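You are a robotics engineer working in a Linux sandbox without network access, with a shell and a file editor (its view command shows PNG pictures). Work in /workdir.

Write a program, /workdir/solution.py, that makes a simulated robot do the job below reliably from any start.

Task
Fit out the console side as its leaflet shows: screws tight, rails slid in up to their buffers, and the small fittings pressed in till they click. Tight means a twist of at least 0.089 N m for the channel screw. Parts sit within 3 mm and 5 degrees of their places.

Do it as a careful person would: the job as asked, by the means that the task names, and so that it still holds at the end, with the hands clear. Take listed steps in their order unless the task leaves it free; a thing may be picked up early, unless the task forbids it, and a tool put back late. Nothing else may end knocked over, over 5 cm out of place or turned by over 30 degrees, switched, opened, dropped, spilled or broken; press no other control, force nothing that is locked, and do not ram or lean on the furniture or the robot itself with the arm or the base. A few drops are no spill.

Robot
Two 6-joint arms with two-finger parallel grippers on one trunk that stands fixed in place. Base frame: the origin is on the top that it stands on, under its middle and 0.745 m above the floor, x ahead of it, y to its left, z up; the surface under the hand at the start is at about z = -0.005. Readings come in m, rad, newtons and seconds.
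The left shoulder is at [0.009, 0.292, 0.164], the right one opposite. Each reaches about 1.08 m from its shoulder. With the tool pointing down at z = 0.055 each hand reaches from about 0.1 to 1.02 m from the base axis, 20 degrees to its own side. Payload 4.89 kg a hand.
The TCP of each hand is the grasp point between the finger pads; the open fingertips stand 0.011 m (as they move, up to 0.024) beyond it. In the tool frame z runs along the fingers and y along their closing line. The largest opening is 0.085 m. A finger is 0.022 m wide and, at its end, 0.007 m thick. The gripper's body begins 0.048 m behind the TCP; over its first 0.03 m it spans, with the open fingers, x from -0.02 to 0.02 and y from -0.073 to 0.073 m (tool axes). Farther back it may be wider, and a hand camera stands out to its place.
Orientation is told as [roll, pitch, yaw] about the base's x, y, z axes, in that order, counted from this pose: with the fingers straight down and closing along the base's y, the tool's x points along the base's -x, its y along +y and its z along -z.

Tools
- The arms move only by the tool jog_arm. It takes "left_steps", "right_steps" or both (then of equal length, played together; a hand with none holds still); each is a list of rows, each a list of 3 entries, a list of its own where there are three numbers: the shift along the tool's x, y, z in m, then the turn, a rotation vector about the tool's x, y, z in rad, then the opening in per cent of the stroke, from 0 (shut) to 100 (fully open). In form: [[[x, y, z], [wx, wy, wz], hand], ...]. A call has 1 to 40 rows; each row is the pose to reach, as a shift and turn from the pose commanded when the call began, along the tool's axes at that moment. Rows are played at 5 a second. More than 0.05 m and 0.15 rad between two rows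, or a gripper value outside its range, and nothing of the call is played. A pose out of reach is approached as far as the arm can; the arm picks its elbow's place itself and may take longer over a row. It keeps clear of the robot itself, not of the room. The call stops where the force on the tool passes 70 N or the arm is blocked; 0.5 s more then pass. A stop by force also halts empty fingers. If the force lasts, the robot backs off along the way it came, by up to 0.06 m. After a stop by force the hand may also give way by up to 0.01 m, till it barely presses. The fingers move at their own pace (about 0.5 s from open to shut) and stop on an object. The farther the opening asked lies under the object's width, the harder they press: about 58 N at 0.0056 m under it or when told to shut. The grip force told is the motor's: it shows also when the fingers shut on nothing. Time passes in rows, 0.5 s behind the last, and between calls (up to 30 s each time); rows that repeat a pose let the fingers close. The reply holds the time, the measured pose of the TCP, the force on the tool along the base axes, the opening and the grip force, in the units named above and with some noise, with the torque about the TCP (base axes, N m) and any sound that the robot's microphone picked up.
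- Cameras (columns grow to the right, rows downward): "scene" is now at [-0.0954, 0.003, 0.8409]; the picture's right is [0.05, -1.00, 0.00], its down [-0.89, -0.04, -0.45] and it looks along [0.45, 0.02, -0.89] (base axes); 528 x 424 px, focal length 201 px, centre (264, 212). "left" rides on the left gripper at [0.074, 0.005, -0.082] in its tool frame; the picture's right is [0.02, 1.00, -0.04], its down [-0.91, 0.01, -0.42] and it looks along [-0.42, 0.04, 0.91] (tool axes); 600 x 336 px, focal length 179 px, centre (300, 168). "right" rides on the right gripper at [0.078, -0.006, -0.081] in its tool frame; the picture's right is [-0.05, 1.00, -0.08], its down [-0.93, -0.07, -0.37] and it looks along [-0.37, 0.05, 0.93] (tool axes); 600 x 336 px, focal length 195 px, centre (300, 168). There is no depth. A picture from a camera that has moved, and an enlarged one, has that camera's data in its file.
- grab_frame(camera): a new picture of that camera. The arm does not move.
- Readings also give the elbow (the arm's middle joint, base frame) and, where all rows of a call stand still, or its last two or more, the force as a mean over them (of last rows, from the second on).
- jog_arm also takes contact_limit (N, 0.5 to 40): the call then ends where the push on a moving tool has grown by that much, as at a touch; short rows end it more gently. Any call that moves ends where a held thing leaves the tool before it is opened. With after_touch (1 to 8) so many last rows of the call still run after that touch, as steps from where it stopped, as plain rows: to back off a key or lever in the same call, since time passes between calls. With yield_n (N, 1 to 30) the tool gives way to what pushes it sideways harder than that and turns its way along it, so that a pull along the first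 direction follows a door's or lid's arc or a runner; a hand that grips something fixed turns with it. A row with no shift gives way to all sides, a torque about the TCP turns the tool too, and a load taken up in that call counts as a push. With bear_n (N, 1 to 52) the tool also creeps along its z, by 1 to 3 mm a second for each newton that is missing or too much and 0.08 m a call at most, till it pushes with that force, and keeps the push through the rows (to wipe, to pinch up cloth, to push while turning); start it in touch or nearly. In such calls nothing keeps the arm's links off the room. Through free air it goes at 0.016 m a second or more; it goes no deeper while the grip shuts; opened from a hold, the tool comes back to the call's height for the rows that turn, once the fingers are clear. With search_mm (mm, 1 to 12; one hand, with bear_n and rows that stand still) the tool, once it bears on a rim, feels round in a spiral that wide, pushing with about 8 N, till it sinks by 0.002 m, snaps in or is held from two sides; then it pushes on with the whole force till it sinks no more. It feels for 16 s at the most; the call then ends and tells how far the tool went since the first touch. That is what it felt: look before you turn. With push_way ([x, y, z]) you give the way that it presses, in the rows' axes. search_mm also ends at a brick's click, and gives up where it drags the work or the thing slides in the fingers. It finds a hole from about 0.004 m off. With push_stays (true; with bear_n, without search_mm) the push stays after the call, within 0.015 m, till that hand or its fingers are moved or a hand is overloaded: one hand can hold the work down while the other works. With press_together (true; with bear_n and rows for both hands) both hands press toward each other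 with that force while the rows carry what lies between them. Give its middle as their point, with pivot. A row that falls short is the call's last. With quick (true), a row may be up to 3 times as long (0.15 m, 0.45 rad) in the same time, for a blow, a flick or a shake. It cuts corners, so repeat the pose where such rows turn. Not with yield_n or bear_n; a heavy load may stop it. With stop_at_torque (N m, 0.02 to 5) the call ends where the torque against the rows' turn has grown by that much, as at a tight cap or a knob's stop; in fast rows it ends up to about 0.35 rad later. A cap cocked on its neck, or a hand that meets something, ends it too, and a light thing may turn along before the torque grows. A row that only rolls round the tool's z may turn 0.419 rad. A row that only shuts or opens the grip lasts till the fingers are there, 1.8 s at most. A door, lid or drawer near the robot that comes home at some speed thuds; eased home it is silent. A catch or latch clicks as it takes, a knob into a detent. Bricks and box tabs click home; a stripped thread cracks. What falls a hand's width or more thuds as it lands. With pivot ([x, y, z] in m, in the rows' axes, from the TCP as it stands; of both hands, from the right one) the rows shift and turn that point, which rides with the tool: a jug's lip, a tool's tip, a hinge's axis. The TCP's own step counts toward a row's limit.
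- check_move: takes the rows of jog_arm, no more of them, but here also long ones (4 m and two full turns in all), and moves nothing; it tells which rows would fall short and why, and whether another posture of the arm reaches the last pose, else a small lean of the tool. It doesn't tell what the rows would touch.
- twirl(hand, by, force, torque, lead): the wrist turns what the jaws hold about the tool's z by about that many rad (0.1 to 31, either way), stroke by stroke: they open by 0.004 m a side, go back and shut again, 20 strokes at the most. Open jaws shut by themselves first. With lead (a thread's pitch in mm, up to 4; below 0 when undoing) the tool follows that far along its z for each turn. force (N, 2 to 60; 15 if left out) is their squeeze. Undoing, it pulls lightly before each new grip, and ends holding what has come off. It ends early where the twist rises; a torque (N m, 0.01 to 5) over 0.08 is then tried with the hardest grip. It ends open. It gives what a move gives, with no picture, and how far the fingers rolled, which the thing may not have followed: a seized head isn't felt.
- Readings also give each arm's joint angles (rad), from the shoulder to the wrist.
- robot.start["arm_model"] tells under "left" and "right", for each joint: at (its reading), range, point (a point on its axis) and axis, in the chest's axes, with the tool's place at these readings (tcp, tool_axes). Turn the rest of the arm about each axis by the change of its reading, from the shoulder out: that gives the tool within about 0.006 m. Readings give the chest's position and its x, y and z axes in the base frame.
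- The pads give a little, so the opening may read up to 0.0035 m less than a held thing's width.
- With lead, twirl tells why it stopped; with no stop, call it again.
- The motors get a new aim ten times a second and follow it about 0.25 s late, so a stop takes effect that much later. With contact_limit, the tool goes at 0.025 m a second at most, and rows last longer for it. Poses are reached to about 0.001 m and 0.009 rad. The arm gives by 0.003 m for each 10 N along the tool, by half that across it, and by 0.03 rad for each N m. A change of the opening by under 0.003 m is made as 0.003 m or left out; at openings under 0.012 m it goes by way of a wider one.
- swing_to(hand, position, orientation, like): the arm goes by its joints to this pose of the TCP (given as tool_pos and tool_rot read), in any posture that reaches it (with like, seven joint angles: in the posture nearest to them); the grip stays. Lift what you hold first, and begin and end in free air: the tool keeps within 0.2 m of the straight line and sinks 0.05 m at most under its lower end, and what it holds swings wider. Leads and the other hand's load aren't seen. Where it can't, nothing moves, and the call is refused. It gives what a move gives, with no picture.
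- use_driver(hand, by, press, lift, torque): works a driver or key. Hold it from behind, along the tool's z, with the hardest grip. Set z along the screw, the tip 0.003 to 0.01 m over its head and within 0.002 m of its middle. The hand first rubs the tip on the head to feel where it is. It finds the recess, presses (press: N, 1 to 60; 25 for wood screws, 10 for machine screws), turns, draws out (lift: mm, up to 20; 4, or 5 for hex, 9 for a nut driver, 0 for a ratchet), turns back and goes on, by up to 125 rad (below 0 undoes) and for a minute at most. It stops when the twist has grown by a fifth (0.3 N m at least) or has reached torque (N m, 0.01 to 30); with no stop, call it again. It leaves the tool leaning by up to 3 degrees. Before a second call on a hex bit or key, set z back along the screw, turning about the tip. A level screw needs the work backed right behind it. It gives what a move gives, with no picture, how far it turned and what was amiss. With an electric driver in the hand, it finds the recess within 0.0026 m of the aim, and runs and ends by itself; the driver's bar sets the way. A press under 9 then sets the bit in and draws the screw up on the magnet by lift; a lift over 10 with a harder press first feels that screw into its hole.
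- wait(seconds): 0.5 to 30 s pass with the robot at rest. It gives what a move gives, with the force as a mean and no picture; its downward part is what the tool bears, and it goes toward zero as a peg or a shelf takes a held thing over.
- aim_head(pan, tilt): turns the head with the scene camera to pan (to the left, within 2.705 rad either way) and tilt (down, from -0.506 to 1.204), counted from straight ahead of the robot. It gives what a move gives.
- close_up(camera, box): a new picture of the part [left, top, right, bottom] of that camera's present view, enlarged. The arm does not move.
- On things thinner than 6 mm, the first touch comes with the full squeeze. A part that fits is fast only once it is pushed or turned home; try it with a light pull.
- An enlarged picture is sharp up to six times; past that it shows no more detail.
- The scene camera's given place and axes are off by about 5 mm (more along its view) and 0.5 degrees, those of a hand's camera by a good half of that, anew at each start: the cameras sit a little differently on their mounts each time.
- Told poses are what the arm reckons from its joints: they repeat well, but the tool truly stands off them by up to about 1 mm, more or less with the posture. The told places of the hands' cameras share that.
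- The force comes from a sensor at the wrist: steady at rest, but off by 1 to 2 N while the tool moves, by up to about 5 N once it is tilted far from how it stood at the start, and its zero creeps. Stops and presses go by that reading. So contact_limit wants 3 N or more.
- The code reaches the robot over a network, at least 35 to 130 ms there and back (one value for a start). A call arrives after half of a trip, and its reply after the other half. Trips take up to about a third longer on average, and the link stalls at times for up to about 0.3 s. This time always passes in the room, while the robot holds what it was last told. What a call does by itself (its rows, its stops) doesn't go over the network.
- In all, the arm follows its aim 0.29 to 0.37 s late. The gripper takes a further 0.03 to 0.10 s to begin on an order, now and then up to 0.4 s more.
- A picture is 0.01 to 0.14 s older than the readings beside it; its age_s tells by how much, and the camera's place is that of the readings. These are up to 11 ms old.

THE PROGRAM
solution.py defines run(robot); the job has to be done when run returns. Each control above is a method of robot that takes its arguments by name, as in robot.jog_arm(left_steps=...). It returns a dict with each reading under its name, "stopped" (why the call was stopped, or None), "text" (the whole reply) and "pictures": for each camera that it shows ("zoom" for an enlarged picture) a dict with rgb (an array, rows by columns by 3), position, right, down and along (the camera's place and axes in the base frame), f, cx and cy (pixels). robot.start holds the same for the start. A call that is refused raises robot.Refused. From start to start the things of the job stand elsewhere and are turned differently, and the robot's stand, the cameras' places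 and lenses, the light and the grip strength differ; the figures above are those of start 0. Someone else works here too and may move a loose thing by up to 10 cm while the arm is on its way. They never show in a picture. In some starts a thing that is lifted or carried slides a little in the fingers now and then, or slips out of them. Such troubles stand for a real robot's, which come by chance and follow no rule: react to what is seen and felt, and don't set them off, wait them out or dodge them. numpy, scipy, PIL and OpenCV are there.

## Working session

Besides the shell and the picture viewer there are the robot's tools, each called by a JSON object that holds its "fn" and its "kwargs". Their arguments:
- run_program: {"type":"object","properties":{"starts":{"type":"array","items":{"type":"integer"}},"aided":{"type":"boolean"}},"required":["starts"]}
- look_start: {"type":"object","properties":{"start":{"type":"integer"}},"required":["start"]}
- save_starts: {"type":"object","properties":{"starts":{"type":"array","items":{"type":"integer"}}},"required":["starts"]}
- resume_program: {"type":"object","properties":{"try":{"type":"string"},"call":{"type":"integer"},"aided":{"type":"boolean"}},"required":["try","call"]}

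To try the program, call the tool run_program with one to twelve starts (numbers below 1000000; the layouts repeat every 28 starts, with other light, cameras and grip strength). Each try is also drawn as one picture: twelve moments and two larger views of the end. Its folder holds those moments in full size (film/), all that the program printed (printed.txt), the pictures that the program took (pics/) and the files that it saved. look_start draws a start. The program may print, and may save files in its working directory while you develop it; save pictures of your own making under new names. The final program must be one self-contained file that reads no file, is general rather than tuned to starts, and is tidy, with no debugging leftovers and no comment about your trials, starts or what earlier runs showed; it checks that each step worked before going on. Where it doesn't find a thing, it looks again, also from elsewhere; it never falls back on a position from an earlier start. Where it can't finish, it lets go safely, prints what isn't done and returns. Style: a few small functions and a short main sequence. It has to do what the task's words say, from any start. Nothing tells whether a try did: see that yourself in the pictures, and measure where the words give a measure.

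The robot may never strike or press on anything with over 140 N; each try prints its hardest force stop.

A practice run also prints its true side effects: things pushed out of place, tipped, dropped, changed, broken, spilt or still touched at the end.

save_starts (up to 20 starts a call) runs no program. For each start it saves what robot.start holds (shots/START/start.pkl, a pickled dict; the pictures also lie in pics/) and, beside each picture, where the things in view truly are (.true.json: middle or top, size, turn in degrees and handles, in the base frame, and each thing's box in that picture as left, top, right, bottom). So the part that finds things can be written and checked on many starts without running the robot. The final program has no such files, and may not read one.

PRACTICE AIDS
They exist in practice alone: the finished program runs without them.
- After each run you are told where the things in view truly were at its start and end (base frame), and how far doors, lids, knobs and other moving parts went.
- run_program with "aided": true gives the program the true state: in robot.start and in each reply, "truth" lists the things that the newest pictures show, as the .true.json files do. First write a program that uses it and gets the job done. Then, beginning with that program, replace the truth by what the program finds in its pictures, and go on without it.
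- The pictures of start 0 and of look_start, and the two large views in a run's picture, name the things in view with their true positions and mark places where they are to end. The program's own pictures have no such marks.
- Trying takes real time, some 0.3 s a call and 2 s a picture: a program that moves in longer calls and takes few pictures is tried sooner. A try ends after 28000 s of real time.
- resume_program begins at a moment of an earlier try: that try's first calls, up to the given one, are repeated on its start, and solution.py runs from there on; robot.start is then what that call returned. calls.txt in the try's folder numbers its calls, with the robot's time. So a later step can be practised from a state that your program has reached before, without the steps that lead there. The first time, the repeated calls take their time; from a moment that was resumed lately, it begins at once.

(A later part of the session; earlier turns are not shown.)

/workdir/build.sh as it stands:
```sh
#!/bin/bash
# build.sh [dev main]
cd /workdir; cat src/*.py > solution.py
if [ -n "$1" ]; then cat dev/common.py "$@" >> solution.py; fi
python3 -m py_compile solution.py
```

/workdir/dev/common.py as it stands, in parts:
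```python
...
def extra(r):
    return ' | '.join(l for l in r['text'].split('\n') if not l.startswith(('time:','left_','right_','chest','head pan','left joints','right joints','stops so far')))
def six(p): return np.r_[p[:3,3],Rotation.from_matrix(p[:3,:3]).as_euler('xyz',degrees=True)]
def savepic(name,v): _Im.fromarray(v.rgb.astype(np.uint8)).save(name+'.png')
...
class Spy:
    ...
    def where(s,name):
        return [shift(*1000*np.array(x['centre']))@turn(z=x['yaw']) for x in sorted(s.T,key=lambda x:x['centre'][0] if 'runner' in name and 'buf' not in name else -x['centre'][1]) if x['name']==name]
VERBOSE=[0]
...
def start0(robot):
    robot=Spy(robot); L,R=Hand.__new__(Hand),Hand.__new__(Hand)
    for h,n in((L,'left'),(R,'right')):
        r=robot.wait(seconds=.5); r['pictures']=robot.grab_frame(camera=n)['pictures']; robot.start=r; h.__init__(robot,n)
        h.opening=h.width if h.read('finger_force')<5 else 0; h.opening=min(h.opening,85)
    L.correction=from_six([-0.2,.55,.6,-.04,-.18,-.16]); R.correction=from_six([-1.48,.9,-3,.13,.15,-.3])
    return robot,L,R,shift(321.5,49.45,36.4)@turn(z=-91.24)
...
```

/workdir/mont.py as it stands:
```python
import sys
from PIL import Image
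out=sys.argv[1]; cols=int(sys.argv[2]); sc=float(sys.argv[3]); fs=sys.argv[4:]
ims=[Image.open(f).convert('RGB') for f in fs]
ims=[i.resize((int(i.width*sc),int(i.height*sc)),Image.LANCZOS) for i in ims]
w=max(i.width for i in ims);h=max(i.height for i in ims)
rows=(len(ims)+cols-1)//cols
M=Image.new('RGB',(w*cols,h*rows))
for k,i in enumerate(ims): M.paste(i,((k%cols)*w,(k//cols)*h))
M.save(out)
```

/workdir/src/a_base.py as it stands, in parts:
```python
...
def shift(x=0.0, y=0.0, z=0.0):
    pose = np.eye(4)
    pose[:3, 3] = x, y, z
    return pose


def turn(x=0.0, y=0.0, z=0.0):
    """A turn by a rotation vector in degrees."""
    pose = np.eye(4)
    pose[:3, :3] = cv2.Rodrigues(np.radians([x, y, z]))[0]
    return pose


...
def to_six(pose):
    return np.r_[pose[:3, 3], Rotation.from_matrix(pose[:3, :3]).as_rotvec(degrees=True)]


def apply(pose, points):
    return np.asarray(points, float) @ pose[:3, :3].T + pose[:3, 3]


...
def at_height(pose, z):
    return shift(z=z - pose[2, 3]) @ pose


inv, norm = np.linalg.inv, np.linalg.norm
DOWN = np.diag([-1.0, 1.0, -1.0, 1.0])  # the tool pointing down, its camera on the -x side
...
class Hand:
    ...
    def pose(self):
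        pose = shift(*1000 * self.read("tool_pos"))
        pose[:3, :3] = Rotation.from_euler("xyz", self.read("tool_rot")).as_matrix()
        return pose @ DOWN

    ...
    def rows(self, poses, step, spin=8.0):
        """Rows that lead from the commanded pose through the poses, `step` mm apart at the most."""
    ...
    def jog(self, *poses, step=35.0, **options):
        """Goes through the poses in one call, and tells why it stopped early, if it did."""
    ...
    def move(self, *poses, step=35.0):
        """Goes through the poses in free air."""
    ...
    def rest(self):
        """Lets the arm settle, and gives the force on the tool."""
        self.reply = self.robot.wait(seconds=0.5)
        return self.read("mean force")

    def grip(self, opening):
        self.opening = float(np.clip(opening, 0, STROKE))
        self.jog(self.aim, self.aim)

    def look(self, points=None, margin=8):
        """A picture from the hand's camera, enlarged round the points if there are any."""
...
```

{"fn": "run_program", "kwargs": {"starts": [0], "aided": true}}

```text
start 0: the program ran to its end; ended at 91 s after 53 calls; force stops 0; side effects: none; picture: runs/015_start0/film.png
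truly, at the start (base frame, m): runner channel middle [0.22, 0.39, 0.007], turned -83.0 degrees; runner rail middle [0.395, 0.377, 0.017], turned -75.0 degrees; runner channel middle [0.287, 0.389, 0.007], turned -85.0 degrees; runner rail middle [0.462, 0.373, 0.017], turned -77.0 degrees; runner buffer middle [0.293, -0.17, 0.021], turned -91.0 degrees; release catch middle [0.336, -0.221, 0.016], turned -91.0 degrees; panel clip middle [0.291, -0.28, 0.016], turned -1.0 degrees; runner buffer middle [0.292, -0.21, 0.021], turned -90.0 degrees; release catch middle [0.334, -0.311, 0.016], turned -91.0 degrees; panel clip middle [0.289, -0.345, 0.016], turned -1.0 degrees; channel screw middle [0.245, -0.189, 0.013], turned -91.0 degrees; channel screw middle [0.244, -0.239, 0.013], turned -91.0 degrees; channel screw middle [0.242, -0.289, 0.013], turned -91.0 degrees; channel screw middle [0.241, -0.339, 0.013], turned -91.0 degrees; fluted dowel middle [0.202, -0.163, 0.014], turned -91.0 degrees; fluted dowel middle [0.201, -0.203, 0.014], turned -91.0 degrees
truly, at the end (base frame, m): runner channel middle [0.277, 0.07, 0.04], turned -91.0 degrees; runner rail middle [0.395, 0.377, 0.017], turned -75.0 degrees; runner channel middle [0.367, 0.068, 0.04], turned -91.0 degrees; runner rail middle [0.462, 0.373, 0.017], turned -77.0 degrees; release catch middle [0.336, -0.221, 0.016], turned -91.0 degrees; panel clip middle [0.291, -0.28, 0.016], turned -1.0 degrees; release catch middle [0.334, -0.311, 0.016], turned -91.0 degrees; panel clip middle [0.289, -0.345, 0.016], turned -1.0 degrees; console side middle [0.322, 0.049, 0.028], turned -91.0 degrees; cross screwdriver middle [0.5, -0.194, 0.096], turned -121.0 degrees; electric cross screwdriver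 middle [0.456, -0.266, 0.154], turned -121.0 degrees; tool block middle [0.479, -0.229, 0.03], turned -121.0 degrees; console side leaflet middle [0.601, 0.111, 0.127], turned -99.0 degrees
 [-2.4  0.1  2.9 -0.1 -0.  -1.1] F [-0.6  7.7 -1.7] w 44.6  
[ 1.56  0.19 -1.95  0.39 -0.33  0.04] [-0.17  0.4   0.4 ]
 #24 l [365.2 -21.9  61.9  88.9] e [-2.6 -0.   2.3 -0.2  0.  -0.1] F [-0.6  8.2 -0.7] w 44.6  
[ 1.92  0.1  -1.84  0.22 -0.27  0.08] [-0.05  0.34 -0.16]
 #25 l [365.2 -21.9  60.8  89. ] e [-1.7 -0.  -0.5 -0.2 -0.3 -0.2] F [-2.9 10.   8.2] w 44.6 {'contact_limit': 15} 
[ 1.92  0.09 -2.94  0.22 -0.27  0.2 ] [ 0.08  0.27 -0.1 ]
 #26 l [365.3 -22.2  60.3  89. ] e [-2.1  0.1 -0.1  0.1 -0.4 -0.2] F [-5.3 14.2 23.7] w 44.6 {'bear_n': 25, 'push_way': [-0.25881904510252074, -0.0, 0.9659258262890682]} 
[ 2.32  0.06 -3.46  0.   -0.45  0.25] [ 0.03  0.56 -0.06]
 #28 l [365.8 -23.8 142.1  89.2] e [-3.6  0.5  7.5 -0.6 -0.5 -0.2] F [2.9 0.9 0.1] w 56.2  
 #31 l [229.8 294.8  99.5  97.3] e [ 0.8 -1.9 -1.3  0.2  0.  -0.3] F [ 3.8  0.4 -0.1] w 60.1  
H [ 0.19 -0.35 -0.39  0.1  -0.08  0.02] 44.6
[ 3.75  1.49 -0.86] [-0.32  0.44  0.27]
 #39 l [274.9 -24.5 109.7  88.4] e [-1.2  0.   1.2 -0.1  0.3  0.3] F [ 2.9  1.3 -1.1] w 44.6  
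 #40 l [275.  -25.   70.8  88.4] e [-0.9  0.1  1.   0.   0.1  0.3] F [ 4.6  1.7 -1. ] w 44.6  
[ 4.25  1.58 -0.97] [ 0.17 -0.04  9.73 -0.24  1.4  -0.34]
[array([ 0.42,  0.04, 15.6 ,  0.  ,  0.  ,  0.24])]
 #43 l [275.  -25.   61.6  88.4] e [-0.4  0.1  0.3  0.   0.1  0.3] F [3.1 1.2 1.4] w 44.6 {'contact_limit': 5} 
[ 0.17  0.07  0.53 -0.19  1.4  -0.26]
 #44 l [274.9 -24.8  61.7  88.5] e [-1.  -0.1  0.7 -0.   0.1  0.2] F [ 3.9  1.3 -0.9] w 44.6  
[ 0.51 -0.07  0.38 -0.1   0.08 -0.2 ] [-0.29  0.45  0.27]
 #45 l [275.4 -24.9  61.7  88.9] e [-1.3  0.3  0.6 -0.4  0.4  0.7] F [ 5.4  1.4 -0.5] w 44.6  
[ 0.6   0.43  0.38 -0.    0.08  0.14] [-0.23  0.38 -0.1 ]
 #46 l [274.7 -24.2  62.1  88.5] e [-0.5 -0.1  0.6  0.5  0.3 -0.6] F [3.3 1.4 0. ] w 44.6  
[-0.05 -0.28  0.77 -0.1   0.02 -0.2 ] [-0.21  0.41  0.71]
 #47 l [274.6 -24.2  62.   88.4] e [-0.3 -0.4  0.3 -0.2  0.3  0.3] F [ 3.8  1.6 -0.2] w 44.6  
[-0.05 -0.29  0.67  0.    0.02 -0.38] [-0.2   0.43  0.54]
 #48 l [274.6 -24.3  60.9  88.4] e [ 1.2 -0.4 -2.3 -0.2  0.2  0.3] F [2.1 3.7 8.6] w 44.6 {'contact_limit': 15} 
[-0.04 -0.29 -0.4   0.    0.19 -0.38] [-0.14  0.23  0.39]
 #49 l [274.7 -24.7  60.8  88.4] e [ 0.8 -0.3 -2.4 -0.2  0.3  0.3] F [ 1.4  6.7 24.1] w 44.6 {'bear_n': 25, 'push_way': [-0.4999999999999999, -0.0, 0.8660254037844387]} 
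[ 0.29 -0.18 -0.48  0.    0.31 -0.38] [-0.05  0.52  0.57]
 #51 l [274.4 -23.8 143.2  88.3] e [-3.1 -0.3  7.  -0.  -0.1  0. ] F [ 3.6  1.6 -0.4] w 56.2
```

```bash
cd /workdir && head -c 1700 runs/015_start0/printed.txt; cd runs/015_start0; python3 ../../mont.py /tmp/m.png 2 1.3 hover45.png done45.png hover-45.png done-45.png; tail -5 calls.txt | cut -c1-200
```

```text
[ 0.07 -0.41  0.59]
[array([220., 390.,   7.,   0.,   0., -83.]), array([287., 389.,   7.,   0.,   0., -85.])]
 #10 l [294.9 299.   30.6  94.8] e [ 0.7  0.  -1.8 -0.1  0.   0.2] F [2.3 0.4 0.5] w 60.5 {'contact_limit': 6} stopped in row 1 (left hand): touch
H [ 0.1  -0.15 -2.08 -0.   -0.01  0.08] 44.6
[ 1.98  1.26 -1.72] [-0.25  0.3   0.09]
 #16 l [366.6 -21.8  74.9  89. ] e [ 0.   1.6 -0.3 -0.2  0.  -0.2] F [ 2.5  1.8 -0.8] w 44.6  
[ 2.58  1.67 -0.8 ] [ 0.12  1.54 11.3   0.22  1.22  0.19]
[array([ 0.45,  1.07, 16.6 ,  0.  ,  0.  ,  0.24])]
 #19 l [365.6 -21.6  68.3  88.9] e [ 1.2  0.6 -3.5 -0.2 -0.1 -0.1] F [ 2.1  0.7 -1.8] w 44.6 {'contact_limit': 5} stopped in row 5 (left hand): touch
[-0.07  0.75  4.7   0.22  1.21  0.08]
 #20 l [365.2 -22.   60.5  89.1] e [-2.6 -0.4  7.4  0.2  2.  -0.2] F [-1.6 15.8  9.3] w 44.6 {'bear_n': 10, 'search_mm': 3, 'push_way': [-0.2792375669548127, -0.003840877949089494, 0.960214366096309]} the left tool went since the first touch: [-0.0006, -0.0002, -0.0029]
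[-0.82  0.26 -2.86  0.1   3.22  0.34]
 #21 l [365.4 -21.7  60.9  89. ] e [-2.6  0.2  3.8 -0.2  0.3 -0.2] F [ 0.   9.4 -1.5] w 44.6  
[ 1.39  0.32 -2.79  0.28  0.3   0.18] [0.13 0.32 0.02]
 #22 l [365.3 -21.5  61.3  89.2] e [-2.5 -0.1  3.4 -0.3  0.2  0.6] F [-0.5  7.9 -2.4] w 45.4  
[ 1.42  0.1  -2.43  0.11 -0.1   0.4 ] [-0.04  0.27 -0.39]
 #23 l [365.2 -21.5  61.8  88.9] e [-2.4  0.1  2.9 -0.1 -0.  -1.1] F [-0.6  7.7 -1.7] w 44.6  
[ 1.56  0.19 -1.95  0.39 -0.33  0.04] [-0.17  0.4   0.4 ]
 #24 l [365.2 -21.9  61.9  88.9] e [-2.6 -0.   2.3 -0.2  0.  -0.1] F [-0.6  8.2 -0.7] w 44.6  
[ 1.92  0.1  -1.84  0.22 -0.27  0.08] [-0.05  0.34 -0.16]
 #25 l [365.2 -21.9  60.8  89. ] e [-1.7 -0.  49 86.1 s jog_arm
50 88.7 s jog_arm
51 90.0 s jog_arm
52 91.0 s jog_arm
53 91.0 s grab_frame
```

View /tmp/m.png

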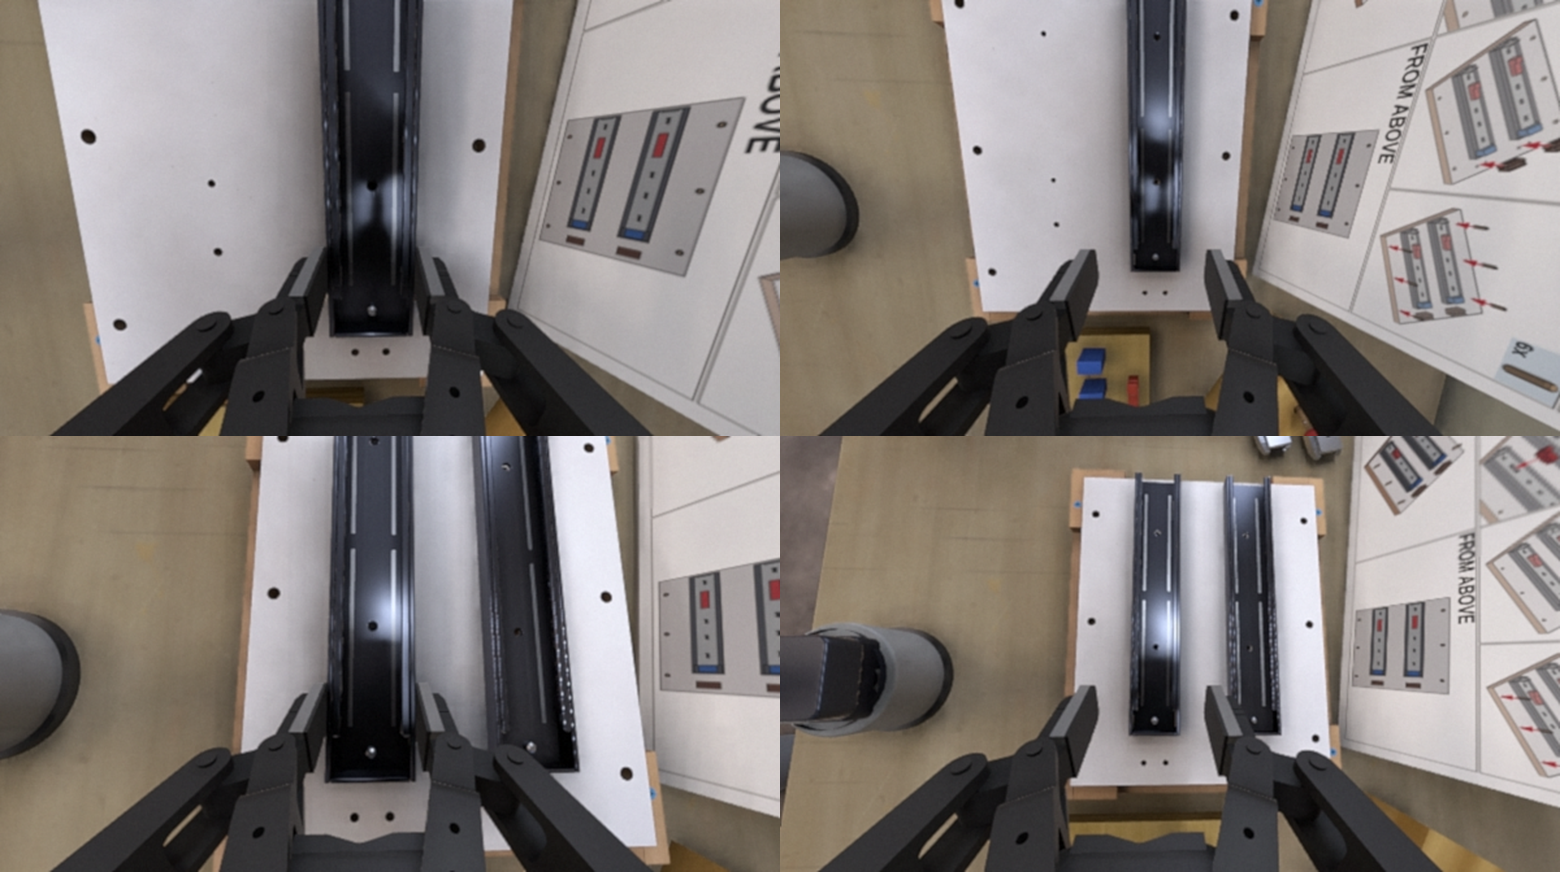

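```bash
cd /workdir
cat > dev/m2.py <<'E'
def run(robot):
    robot,L,R,PN=start0(robot); VERBOSE[0]=1; bench=36.4-42
    L.opening=85; L.move(shift(330,260,200)@turn(z=-90)@turn(y=-50)@DOWN)
    R.move(shift(430,-266,330)@DOWN); R.look()
    D=robot.where('electric cross screwdriver')[0]; print([t for t in robot.T if 'electric' in t['name']])
    G=at_height(D,bench+226-25)@turn(z=90)@DOWN; print(six(G))
    R.opening=62; R.move(shift(z=60)@G); R.jog(G,contact_limit=10,step=5); R.grip(46); R.grip(0); print(R.width,R.rest(),to_six(inv(G)@R.pose))
    R.move(shift(z=85)@G,step=10); print(R.rest())
    R.move(shift(360,-200,290)@DOWN,step=20); R.move(shift(330,0,290)@DOWN,step=20); R.rest()
    tip=shift(z=195)
    savepic('own',R.look(apply(R.pose@tip,[(0,0,0)]))); savepic('side',L.look(apply(R.pose@tip,[(0,0,0)])))
    print([t for t in robot.now if 'electric' in t['name']], six(R.pose))
    for u,lane,x in ((290,45,24),):
        S=PN@shift(u,-71.3,-42+26); T=shift(*S[:3,3]+(0,0,6))@DOWN@inv(tip)
        R.move(shift(360,-200,270)@DOWN,shift(z=25)@T,step=20); R.move(T,step=5); R.rest(); savepic('s1',L.look([S[:3,3]]))
        r=robot.use_driver(hand='right',by=1,press=5,lift=20); print(extra(r)); R.reply=r; print(to_six(inv(T)@R.pose),r['time']); R.aim=R.pose
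        savepic('s2',L.look([S[:3,3]+(0,0,15)])); savepic('own2',R.look(apply(R.pose@tip,[(0,0,0)])))
        S=PN@shift(x,lane,2.5); T=shift(*S[:3,3]+(0,0,14+5))@DOWN@inv(tip)
        R.move(shift(340,-200,270)@DOWN,shift(z=25)@T,step=20); R.move(T,step=5); R.rest(); savepic('s3',L.look([S[:3,3]]))
        print([t for t in robot.now if 'channel screw' in t['name']][:1],S[:3,3])
        r=robot.use_driver(hand='right',by=100,press=25,lift=15); print(extra(r)); R.reply=r; print(to_six(inv(T)@R.pose),r['time']); R.aim=R.pose
        savepic('s4',L.look([S[:3,3]]));print([t for t in robot.now if 'channel screw' in t['name']][:1])
        R.move(shift(z=25)@T)
E
./build.sh dev/m2.py
```

```text
(no output)
```

{"fn": "resume_program", "kwargs": {"try": "015_start0", "call": 53, "aided": true}}

```text
start 0: the program ran to its end; ended at 254 s after 33 calls; force stops 0; side effects: sp tools power is still touched; picture: runs/016_start0/film.png
truly, at the start (base frame, m): runner channel middle [0.22, 0.39, 0.007], turned -83.0 degrees; runner rail middle [0.395, 0.377, 0.017], turned -75.0 degrees; runner channel middle [0.287, 0.389, 0.007], turned -85.0 degrees; runner rail middle [0.462, 0.373, 0.017], turned -77.0 degrees; runner buffer middle [0.293, -0.17, 0.021], turned -91.0 degrees; release catch middle [0.336, -0.221, 0.016], turned -91.0 degrees; panel clip middle [0.291, -0.28, 0.016], turned -1.0 degrees; runner buffer middle [0.292, -0.21, 0.021], turned -90.0 degrees; release catch middle [0.334, -0.311, 0.016], turned -91.0 degrees; panel clip middle [0.289, -0.345, 0.016], turned -1.0 degrees; channel screw middle [0.245, -0.189, 0.013], turned -91.0 degrees; channel screw middle [0.244, -0.239, 0.013], turned -91.0 degrees; channel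 screw middle [0.242, -0.289, 0.013], turned -91.0 degrees; channel screw middle [0.241, -0.339, 0.013], turned -91.0 degrees; fluted dowel middle [0.202, -0.163, 0.014], turned -91.0 degrees; fluted dowel middle [0.201, -0.203, 0.014], turned -91.0 degrees
truly, at the end (base frame, m): runner channel middle [0.277, 0.07, 0.04], turned -91.0 degrees; runner rail middle [0.395, 0.377, 0.017], turned -75.0 degrees; runner channel middle [0.368, 0.067, 0.078], turned -94.0 degrees; runner rail middle [0.462, 0.373, 0.017], turned -77.0 degrees; runner buffer middle [0.293, -0.17, 0.021], turned -91.0 degrees; release catch middle [0.336, -0.221, 0.016], turned -91.0 degrees; panel clip middle [0.291, -0.28, 0.016], turned -1.0 degrees; runner buffer middle [0.292, -0.21, 0.021], turned -90.0 degrees; release catch middle [0.334, -0.311, 0.016], turned -91.0 degrees; panel clip middle [0.289, -0.345, 0.016], turned -1.0 degrees; channel screw middle [0.245, -0.189, 0.013], turned -91.0 degrees; channel screw middle [0.243, -0.241, 0.013], turned -93.0 degrees; channel screw middle [0.242, -0.289, 0.013], turned -91.0 degrees; channel screw middle [0.241, -0.339, 0.013], turned -91.0 degrees; fluted dowel middle [0.202, -0.163, 0.014], turned -91.0 degrees; fluted dowel middle [0.201, -0.203, 0.014], turned -91.0 degrees
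truly, parts that move: way bar (green end pushed in: it drives in; red: o slides from -5 (shut) to 5 (open) mm: 5 at the start, 5 to 5 on the way, 5 at the end; electric cross screwdriver shaft turns from 0 (shut) to 360 (open) degrees: 0.1 at the start, 0.1 to 0.1 on the way, 0.1 at the end
[{'name': 'electric cross screwdriver', 'centre': [0.456, -0.266, 0.154], 'size': [0.042, 0.042, 0.134], 'yaw': -121.0, 'tilt': 0, 'foot_top_z': [0.086, 0.221]}]
[ 456.  -266.   195.4  180.     0.   149. ]
 #9 r [ 456.9 -265.7  195.4  149.2] e [-0.6  0.7  0.  -0.1 -0.1 -0.2] F [ 0.1 -0.3  0.6] w 61.9 {'contact_limit': 10} 
42.1 [-0.28 -0.32  0.78] [-0.7   0.77 -0.1  -0.11 -0.11 -0.23]
[ 0.09 -0.08 -3.34]
[] [330.3    0.2  290.2  180.     0.11 179.89]
turned: 0.0 | stopped: the bit has found no recess
[ 1.84 -2.16  6.    0.33 -0.51 66.23] 219.8
[{'name': 'channel screw', 'centre': [0.245, -0.189, 0.013], 'size': [0.009, 0.009, 0.016], 'yaw': -91.0, 'tilt': 0, 'foot_top_z': [0.005, 0.021]}] [365.97  24.48  38.9 ]
heard: click | turned: 0.0 | stopped: the twist has grown
[-0.43 -0.48 23.   -0.12 -0.23 -0.29] 252.3
[{'name': 'channel screw', 'centre': [0.245, -0.189, 0.013], 'size': [0.009, 0.009, 0.016], 'yaw': -91.0, 'tilt': 0, 'foot_top_z': [0.005, 0.021]}]
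```

```bash
cd /workdir/runs/016_start0; python3 ../../mont.py /tmp/m.png 3 0.85 own.png side.png s1.png s2.png own2.png s3.png s4.png; grep -n -B1 -A1 use_driver calls.txt
```

```text
76-76 125.5 s close_up
77:77 219.8 s use_driver
78-78 220.0 s close_up
--
83-83 228.2 s close_up
84:84 252.3 s use_driver
85-85 252.4 s close_up
```

View /tmp/m.png

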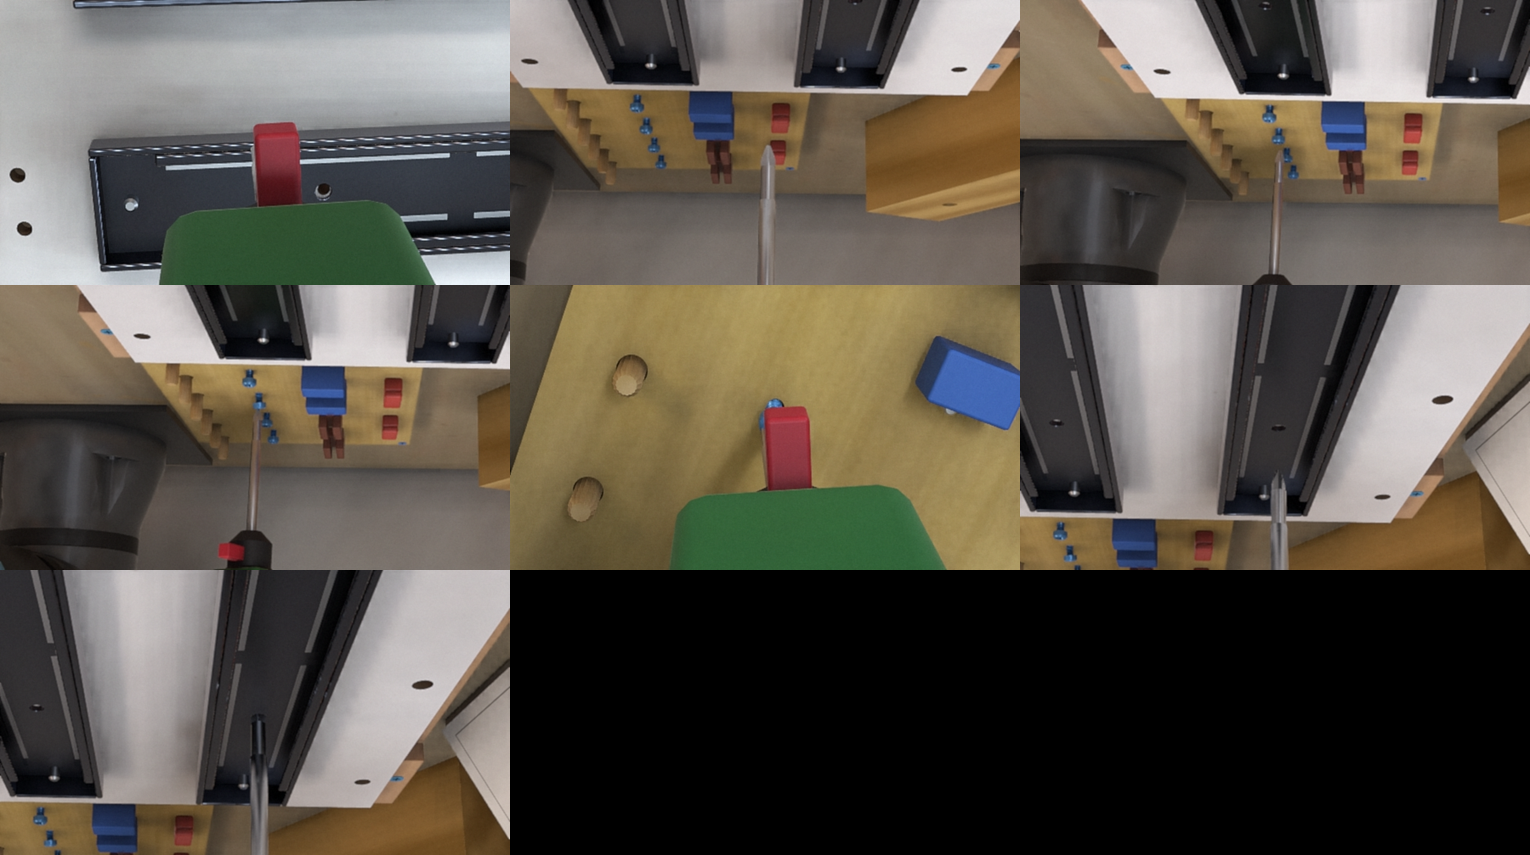

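```bash
cd /workdir && sed -n 68,76p runs/016_start0/calls.txt | tr '\n' ';'; cat > dev/m3.py <<'E'
def run(robot):
    robot,L,R,PN=start0(robot); VERBOSE[0]=1; bench=36.4-42
    L.opening=85; L.move(shift(230,-150,70)@turn(z=-90)@turn(y=-65)@DOWN); L.rest()
    tip=shift(z=195)
    def scr(S): 
        t=min([t for t in robot.now if 'channel screw' in t['name']],key=lambda t:norm(1000*np.array(t['centre'])[:2]-S[:2,3])); return t['centre'],t['yaw'],t['tilt']
    S=PN@shift(290,-71.3,-42+26); T=shift(*S[:3,3]+(0,0,6))@DOWN@inv(tip)
    R.move(shift(z=10)@T);R.move(T);print(R.rest(),to_six(inv(T)@R.pose)); savepic('s1',L.look([S[:3,3]])); print(scr(S))
    R.jog(shift(z=-14)@T,contact_limit=3,step=1); print(R.rest(),to_six(inv(T)@R.pose)); savepic('s2',L.look([S[:3,3]])); print(scr(S))
    R.jog(*[R.aim]*8,bear_n=6); print(R.rest(),to_six(inv(T)@R.pose)); savepic('s3',L.look([S[:3,3]])); print(scr(S))
    R.move(shift(z=8)@T,step=2); savepic('s4',L.look([S[:3,3]])); print(scr(S))
E
./build.sh dev/m3.py
```

```text
68 113.7 s jog_arm;69 116.6 s jog_arm;70 117.7 s wait;71 117.8 s close_up;72 118.0 s close_up;73 122.4 s jog_arm;74 124.4 s jog_arm;75 125.4 s wait;76 125.5 s close_up;
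```

{"fn": "resume_program", "kwargs": {"try": "016_start0", "call": 76, "aided": true}}

```text
start 0: the program crashed; ended at 131 s after 5 calls; force stops 1, the hardest at 70 N; side effects: sp channel0 is still touched; sp tools power is still touched; picture: runs/017_start0/film.png
truly, at the start (base frame, m): runner channel middle [0.22, 0.39, 0.007], turned -83.0 degrees; runner rail middle [0.395, 0.377, 0.017], turned -75.0 degrees; runner channel middle [0.287, 0.389, 0.007], turned -85.0 degrees; runner rail middle [0.462, 0.373, 0.017], turned -77.0 degrees; runner buffer middle [0.293, -0.17, 0.021], turned -91.0 degrees; release catch middle [0.336, -0.221, 0.016], turned -91.0 degrees; panel clip middle [0.291, -0.28, 0.016], turned -1.0 degrees; runner buffer middle [0.292, -0.21, 0.021], turned -90.0 degrees; release catch middle [0.334, -0.311, 0.016], turned -91.0 degrees; panel clip middle [0.289, -0.345, 0.016], turned -1.0 degrees; channel screw middle [0.245, -0.189, 0.013], turned -91.0 degrees; channel screw middle [0.244, -0.239, 0.013], turned -91.0 degrees; channel screw middle [0.242, -0.289, 0.013], turned -91.0 degrees; channel screw middle [0.241, -0.339, 0.013], turned -91.0 degrees; fluted dowel middle [0.202, -0.163, 0.014], turned -91.0 degrees; fluted dowel middle [0.201, -0.203, 0.014], turned -91.0 degrees
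truly, at the end (base frame, m): runner channel middle [0.277, 0.071, 0.04], turned -91.0 degrees; runner rail middle [0.395, 0.377, 0.017], turned -75.0 degrees; runner channel middle [0.367, 0.069, 0.04], turned -91.0 degrees; runner rail middle [0.462, 0.373, 0.017], turned -77.0 degrees; runner buffer middle [0.293, -0.17, 0.021], turned -91.0 degrees; release catch middle [0.336, -0.221, 0.016], turned -91.0 degrees; panel clip middle [0.291, -0.28, 0.016], turned -1.0 degrees; runner buffer middle [0.292, -0.21, 0.021], turned -90.0 degrees; release catch middle [0.334, -0.311, 0.016], turned -91.0 degrees; panel clip middle [0.289, -0.345, 0.016], turned -1.0 degrees; channel screw middle [0.245, -0.189, 0.013], turned -91.0 degrees; channel screw middle [0.244, -0.239, 0.013], turned -91.0 degrees; channel screw middle [0.242, -0.289, 0.013], turned -91.0 degrees; channel screw middle [0.241, -0.339, 0.013], turned -91.0 degrees; fluted dowel middle [0.202, -0.163, 0.014], turned -91.0 degrees; fluted dowel middle [0.201, -0.203, 0.014], turned -91.0 degrees
 #5 l [242.9 -96.4  87.6  89.5] e [  6.7  12.9 -56.    0.2   2.8   0.2] F [-5.6 -3.3  0.1] w 85.3  stopped in row 13 (left hand): the force on the tool passed its limit at 70 N (the readings are from after the stop); the commanded pose is now the measured one
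Traceback (most recent call last):
  File "solution.py", line 349, in run
    L.opening=85; L.move(shift(230,-150,70)@turn(z=-90)@turn(y=-65)@DOWN); L.rest()
                  ~~~~~~^^^^^^^^^^^^^^^^^^^^^^^^^^^^^^^^^^^^^^^^^^^^^^^^^
  File "solution.py", line 159, in move
    raise Trouble(f"the {self.name} arm was {self.reply['stopped']}")
<run_path>.Trouble: the left arm was stopped in row 13 (left hand): the force on the tool passed its limit at 70 N (the readings are from after the stop); the commanded pose is now the measured one
```

```bash
cd /workdir/runs/017_start0; python3 ../../mont.py /tmp/m.png 2 1 s1.png s2.png s3.png s4.png
```

```text
Traceback (most recent call last):
  File "/workdir/runs/017_start0/../../mont.py", line 4, in <module>
    ims=[Image.open(f).convert('RGB') for f in fs]
         ~~~~~~~~~~^^^
FileNotFoundError: [Errno 2] No such file or directory: 's1.png'
```

View /tmp/m.png

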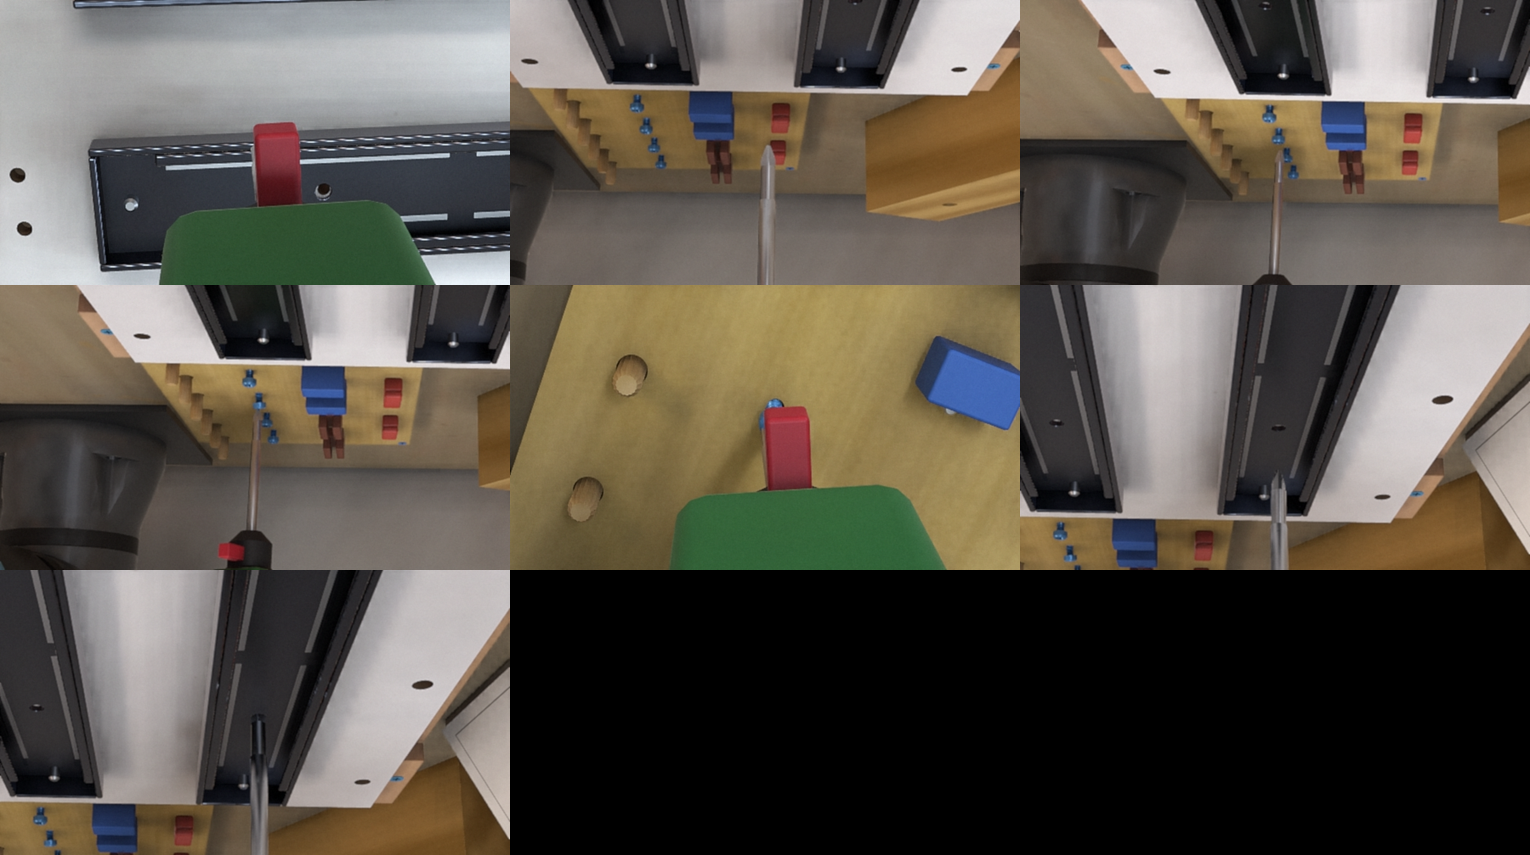

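```bash
cd /workdir && sed -i 's/L.move(shift(230,-150,70)@turn(z=-90)@turn(y=-65)@DOWN)/L.move(shift(235,-180,90)@turn(z=-90)@turn(y=-42)@DOWN)/' dev/m3.py && ./build.sh dev/m3.py
```

```text
(no output)
```

{"fn": "resume_program", "kwargs": {"try": "016_start0", "call": 76, "aided": true}}

```text
start 0: the program ran to its end; ended at 146 s after 18 calls; force stops 0; side effects: sp tools power is still touched; picture: runs/018_start0/film.png
truly, at the start (base frame, m): runner channel middle [0.22, 0.39, 0.007], turned -83.0 degrees; runner rail middle [0.395, 0.377, 0.017], turned -75.0 degrees; runner channel middle [0.287, 0.389, 0.007], turned -85.0 degrees; runner rail middle [0.462, 0.373, 0.017], turned -77.0 degrees; runner buffer middle [0.293, -0.17, 0.021], turned -91.0 degrees; release catch middle [0.336, -0.221, 0.016], turned -91.0 degrees; panel clip middle [0.291, -0.28, 0.016], turned -1.0 degrees; runner buffer middle [0.292, -0.21, 0.021], turned -90.0 degrees; release catch middle [0.334, -0.311, 0.016], turned -91.0 degrees; panel clip middle [0.289, -0.345, 0.016], turned -1.0 degrees; channel screw middle [0.245, -0.189, 0.013], turned -91.0 degrees; channel screw middle [0.244, -0.239, 0.013], turned -91.0 degrees; channel screw middle [0.242, -0.289, 0.013], turned -91.0 degrees; channel screw middle [0.241, -0.339, 0.013], turned -91.0 degrees; fluted dowel middle [0.202, -0.163, 0.014], turned -91.0 degrees; fluted dowel middle [0.201, -0.203, 0.014], turned -91.0 degrees
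truly, at the end (base frame, m): runner channel middle [0.277, 0.07, 0.04], turned -91.0 degrees; runner rail middle [0.395, 0.377, 0.017], turned -75.0 degrees; runner channel middle [0.367, 0.068, 0.04], turned -91.0 degrees; runner rail middle [0.462, 0.373, 0.017], turned -77.0 degrees; runner buffer middle [0.293, -0.17, 0.021], turned -91.0 degrees; panel clip middle [0.291, -0.28, 0.016], turned -1.0 degrees; runner buffer middle [0.292, -0.21, 0.021], turned -90.0 degrees; release catch middle [0.334, -0.311, 0.016], turned -91.0 degrees; panel clip middle [0.289, -0.345, 0.016], turned -1.0 degrees; channel screw middle [0.245, -0.189, 0.013], turned -91.0 degrees; channel screw middle [0.244, -0.239, 0.013], turned -91.0 degrees; channel screw middle [0.242, -0.289, 0.013], turned -91.0 degrees; channel screw middle [0.241, -0.339, 0.013], turned -91.0 degrees; fluted dowel middle [0.201, -0.203, 0.014], turned -91.0 degrees; fluted dowel middle [0.2, -0.243, 0.014], turned -91.0 degrees; fluted dowel middle [0.2, -0.283, 0.014], turned -91.0 degrees
[ 0.21  0.04 -2.82] [ 0.34 -0.06 -0.3   0.   -0.11  0.11]
([0.244, -0.239, 0.013], -91.0, 0)
 #11 r [ 243.3 -238.4  212.8  179.9] e [ 0.6  0.5 -5.4  0.  -0.1  0.1] F [ 0.3 -0.2 -2. ] w 42.1 {'contact_limit': 3} stopped in row 13 (right hand): touch
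[ 0.21 -0.02 -2.19] [ 0.54  0.54  8.6   0.   -0.11  0.11]
([0.244, -0.239, 0.013], -91.0, 3)
[ 0.14 -0.29  3.27] [ 0.54  0.44  8.8   0.11 -0.11  0.11]
([0.244, -0.239, 0.012], -91.0, 1)
 #17 r [ 244.9 -239.   227.8 -179.8] e [-1.  -0.1  1.6  0.   0.2 -0.2] F [ 0.4 -0.4 -3.2] w 42.1  
([0.244, -0.239, 0.013], -91.0, 0)
```

```bash
cd /workdir/runs/018_start0; python3 ../../mont.py /tmp/m.png 2 1 s1.png s2.png s3.png s4.png
```

```text
(no output)
```

View /tmp/m.png

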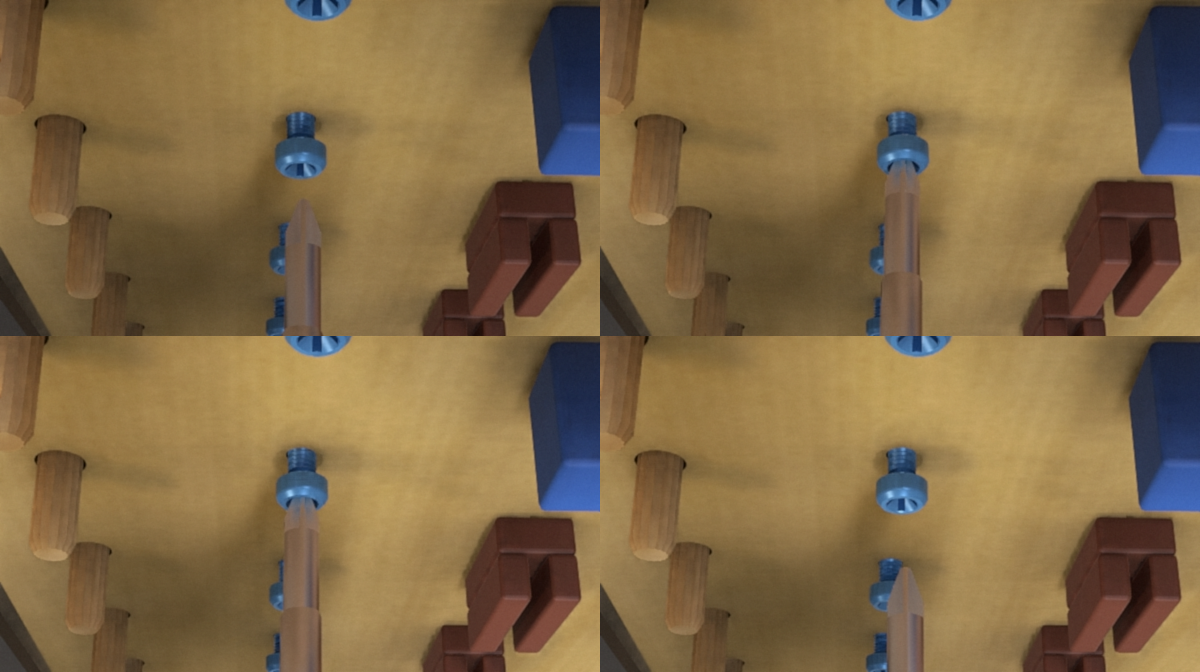

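```bash
cd /workdir; ls runs/002_start0/pics runs/003_start0/pics | head -60 | tr '\n' ' '; ls *.png /tmp/*.png
```

```text
runs/002_start0/pics: 000_left.json 000_left.png 000_right.json 000_right.png 000_scene.json 000_scene.png 001_zoom.json 001_zoom.png 002_zoom.json 002_zoom.png 003_zoom.json 003_zoom.png 004_zoom.json 004_zoom.png 005_zoom.json 005_zoom.png 006_zoom.json 006_zoom.png 007_zoom.json 007_zoom.png  runs/003_start0/pics: 000_left.json 000_left.png 000_right.json 000_right.png 000_scene.json 000_scene.png 002_zoom.json 002_zoom.png 003_zoom.json 003_zoom.png 004_zoom.json 004_zoom.png 005_zoom.json 005_zoom.png 007_left.json 007_left.png 010_left.json 010_left.png 011_zoom.json 011_zoom.png 012_zoom.json 012_zoom.png 014_left.json 014_left.png 015_zoom.json 015_zoom.png 017_left.json 017_left.png 018_zoom.json 018_zoom.png 021_left.json 021_left.png 022_zoom.json 022_zoom.png 024_left.json 024_left.png 025_zoom.json /tmp/m.png
/tmp/m2.png
/tmp/m3.pngls: cannot access '*.png': No such file or directory
```

```bash
cd /workdir; python3 mont.py /tmp/m.png 3 1 runs/002_start0/pics/00[2-7]_zoom.png
```

```text
(no output)
```

View /tmp/m.png

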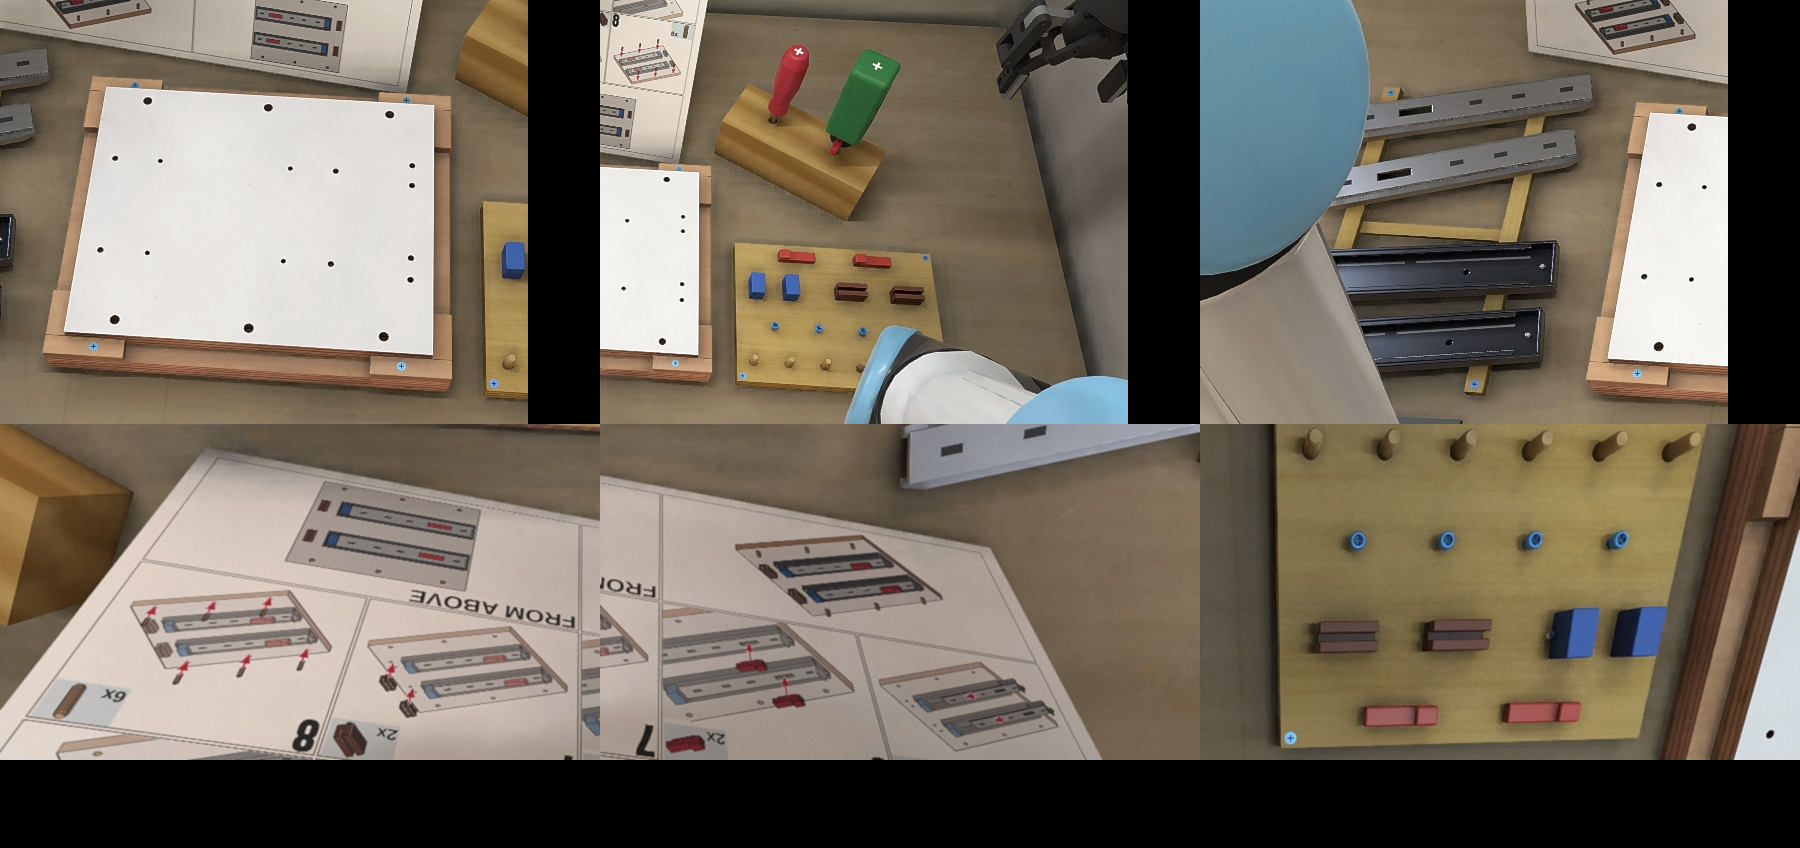

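```bash
cd /workdir; python3 mont.py /tmp/m.png 2 1 runs/003_start0/pics/00[2-5]_zoom.png
```

```text
(no output)
```

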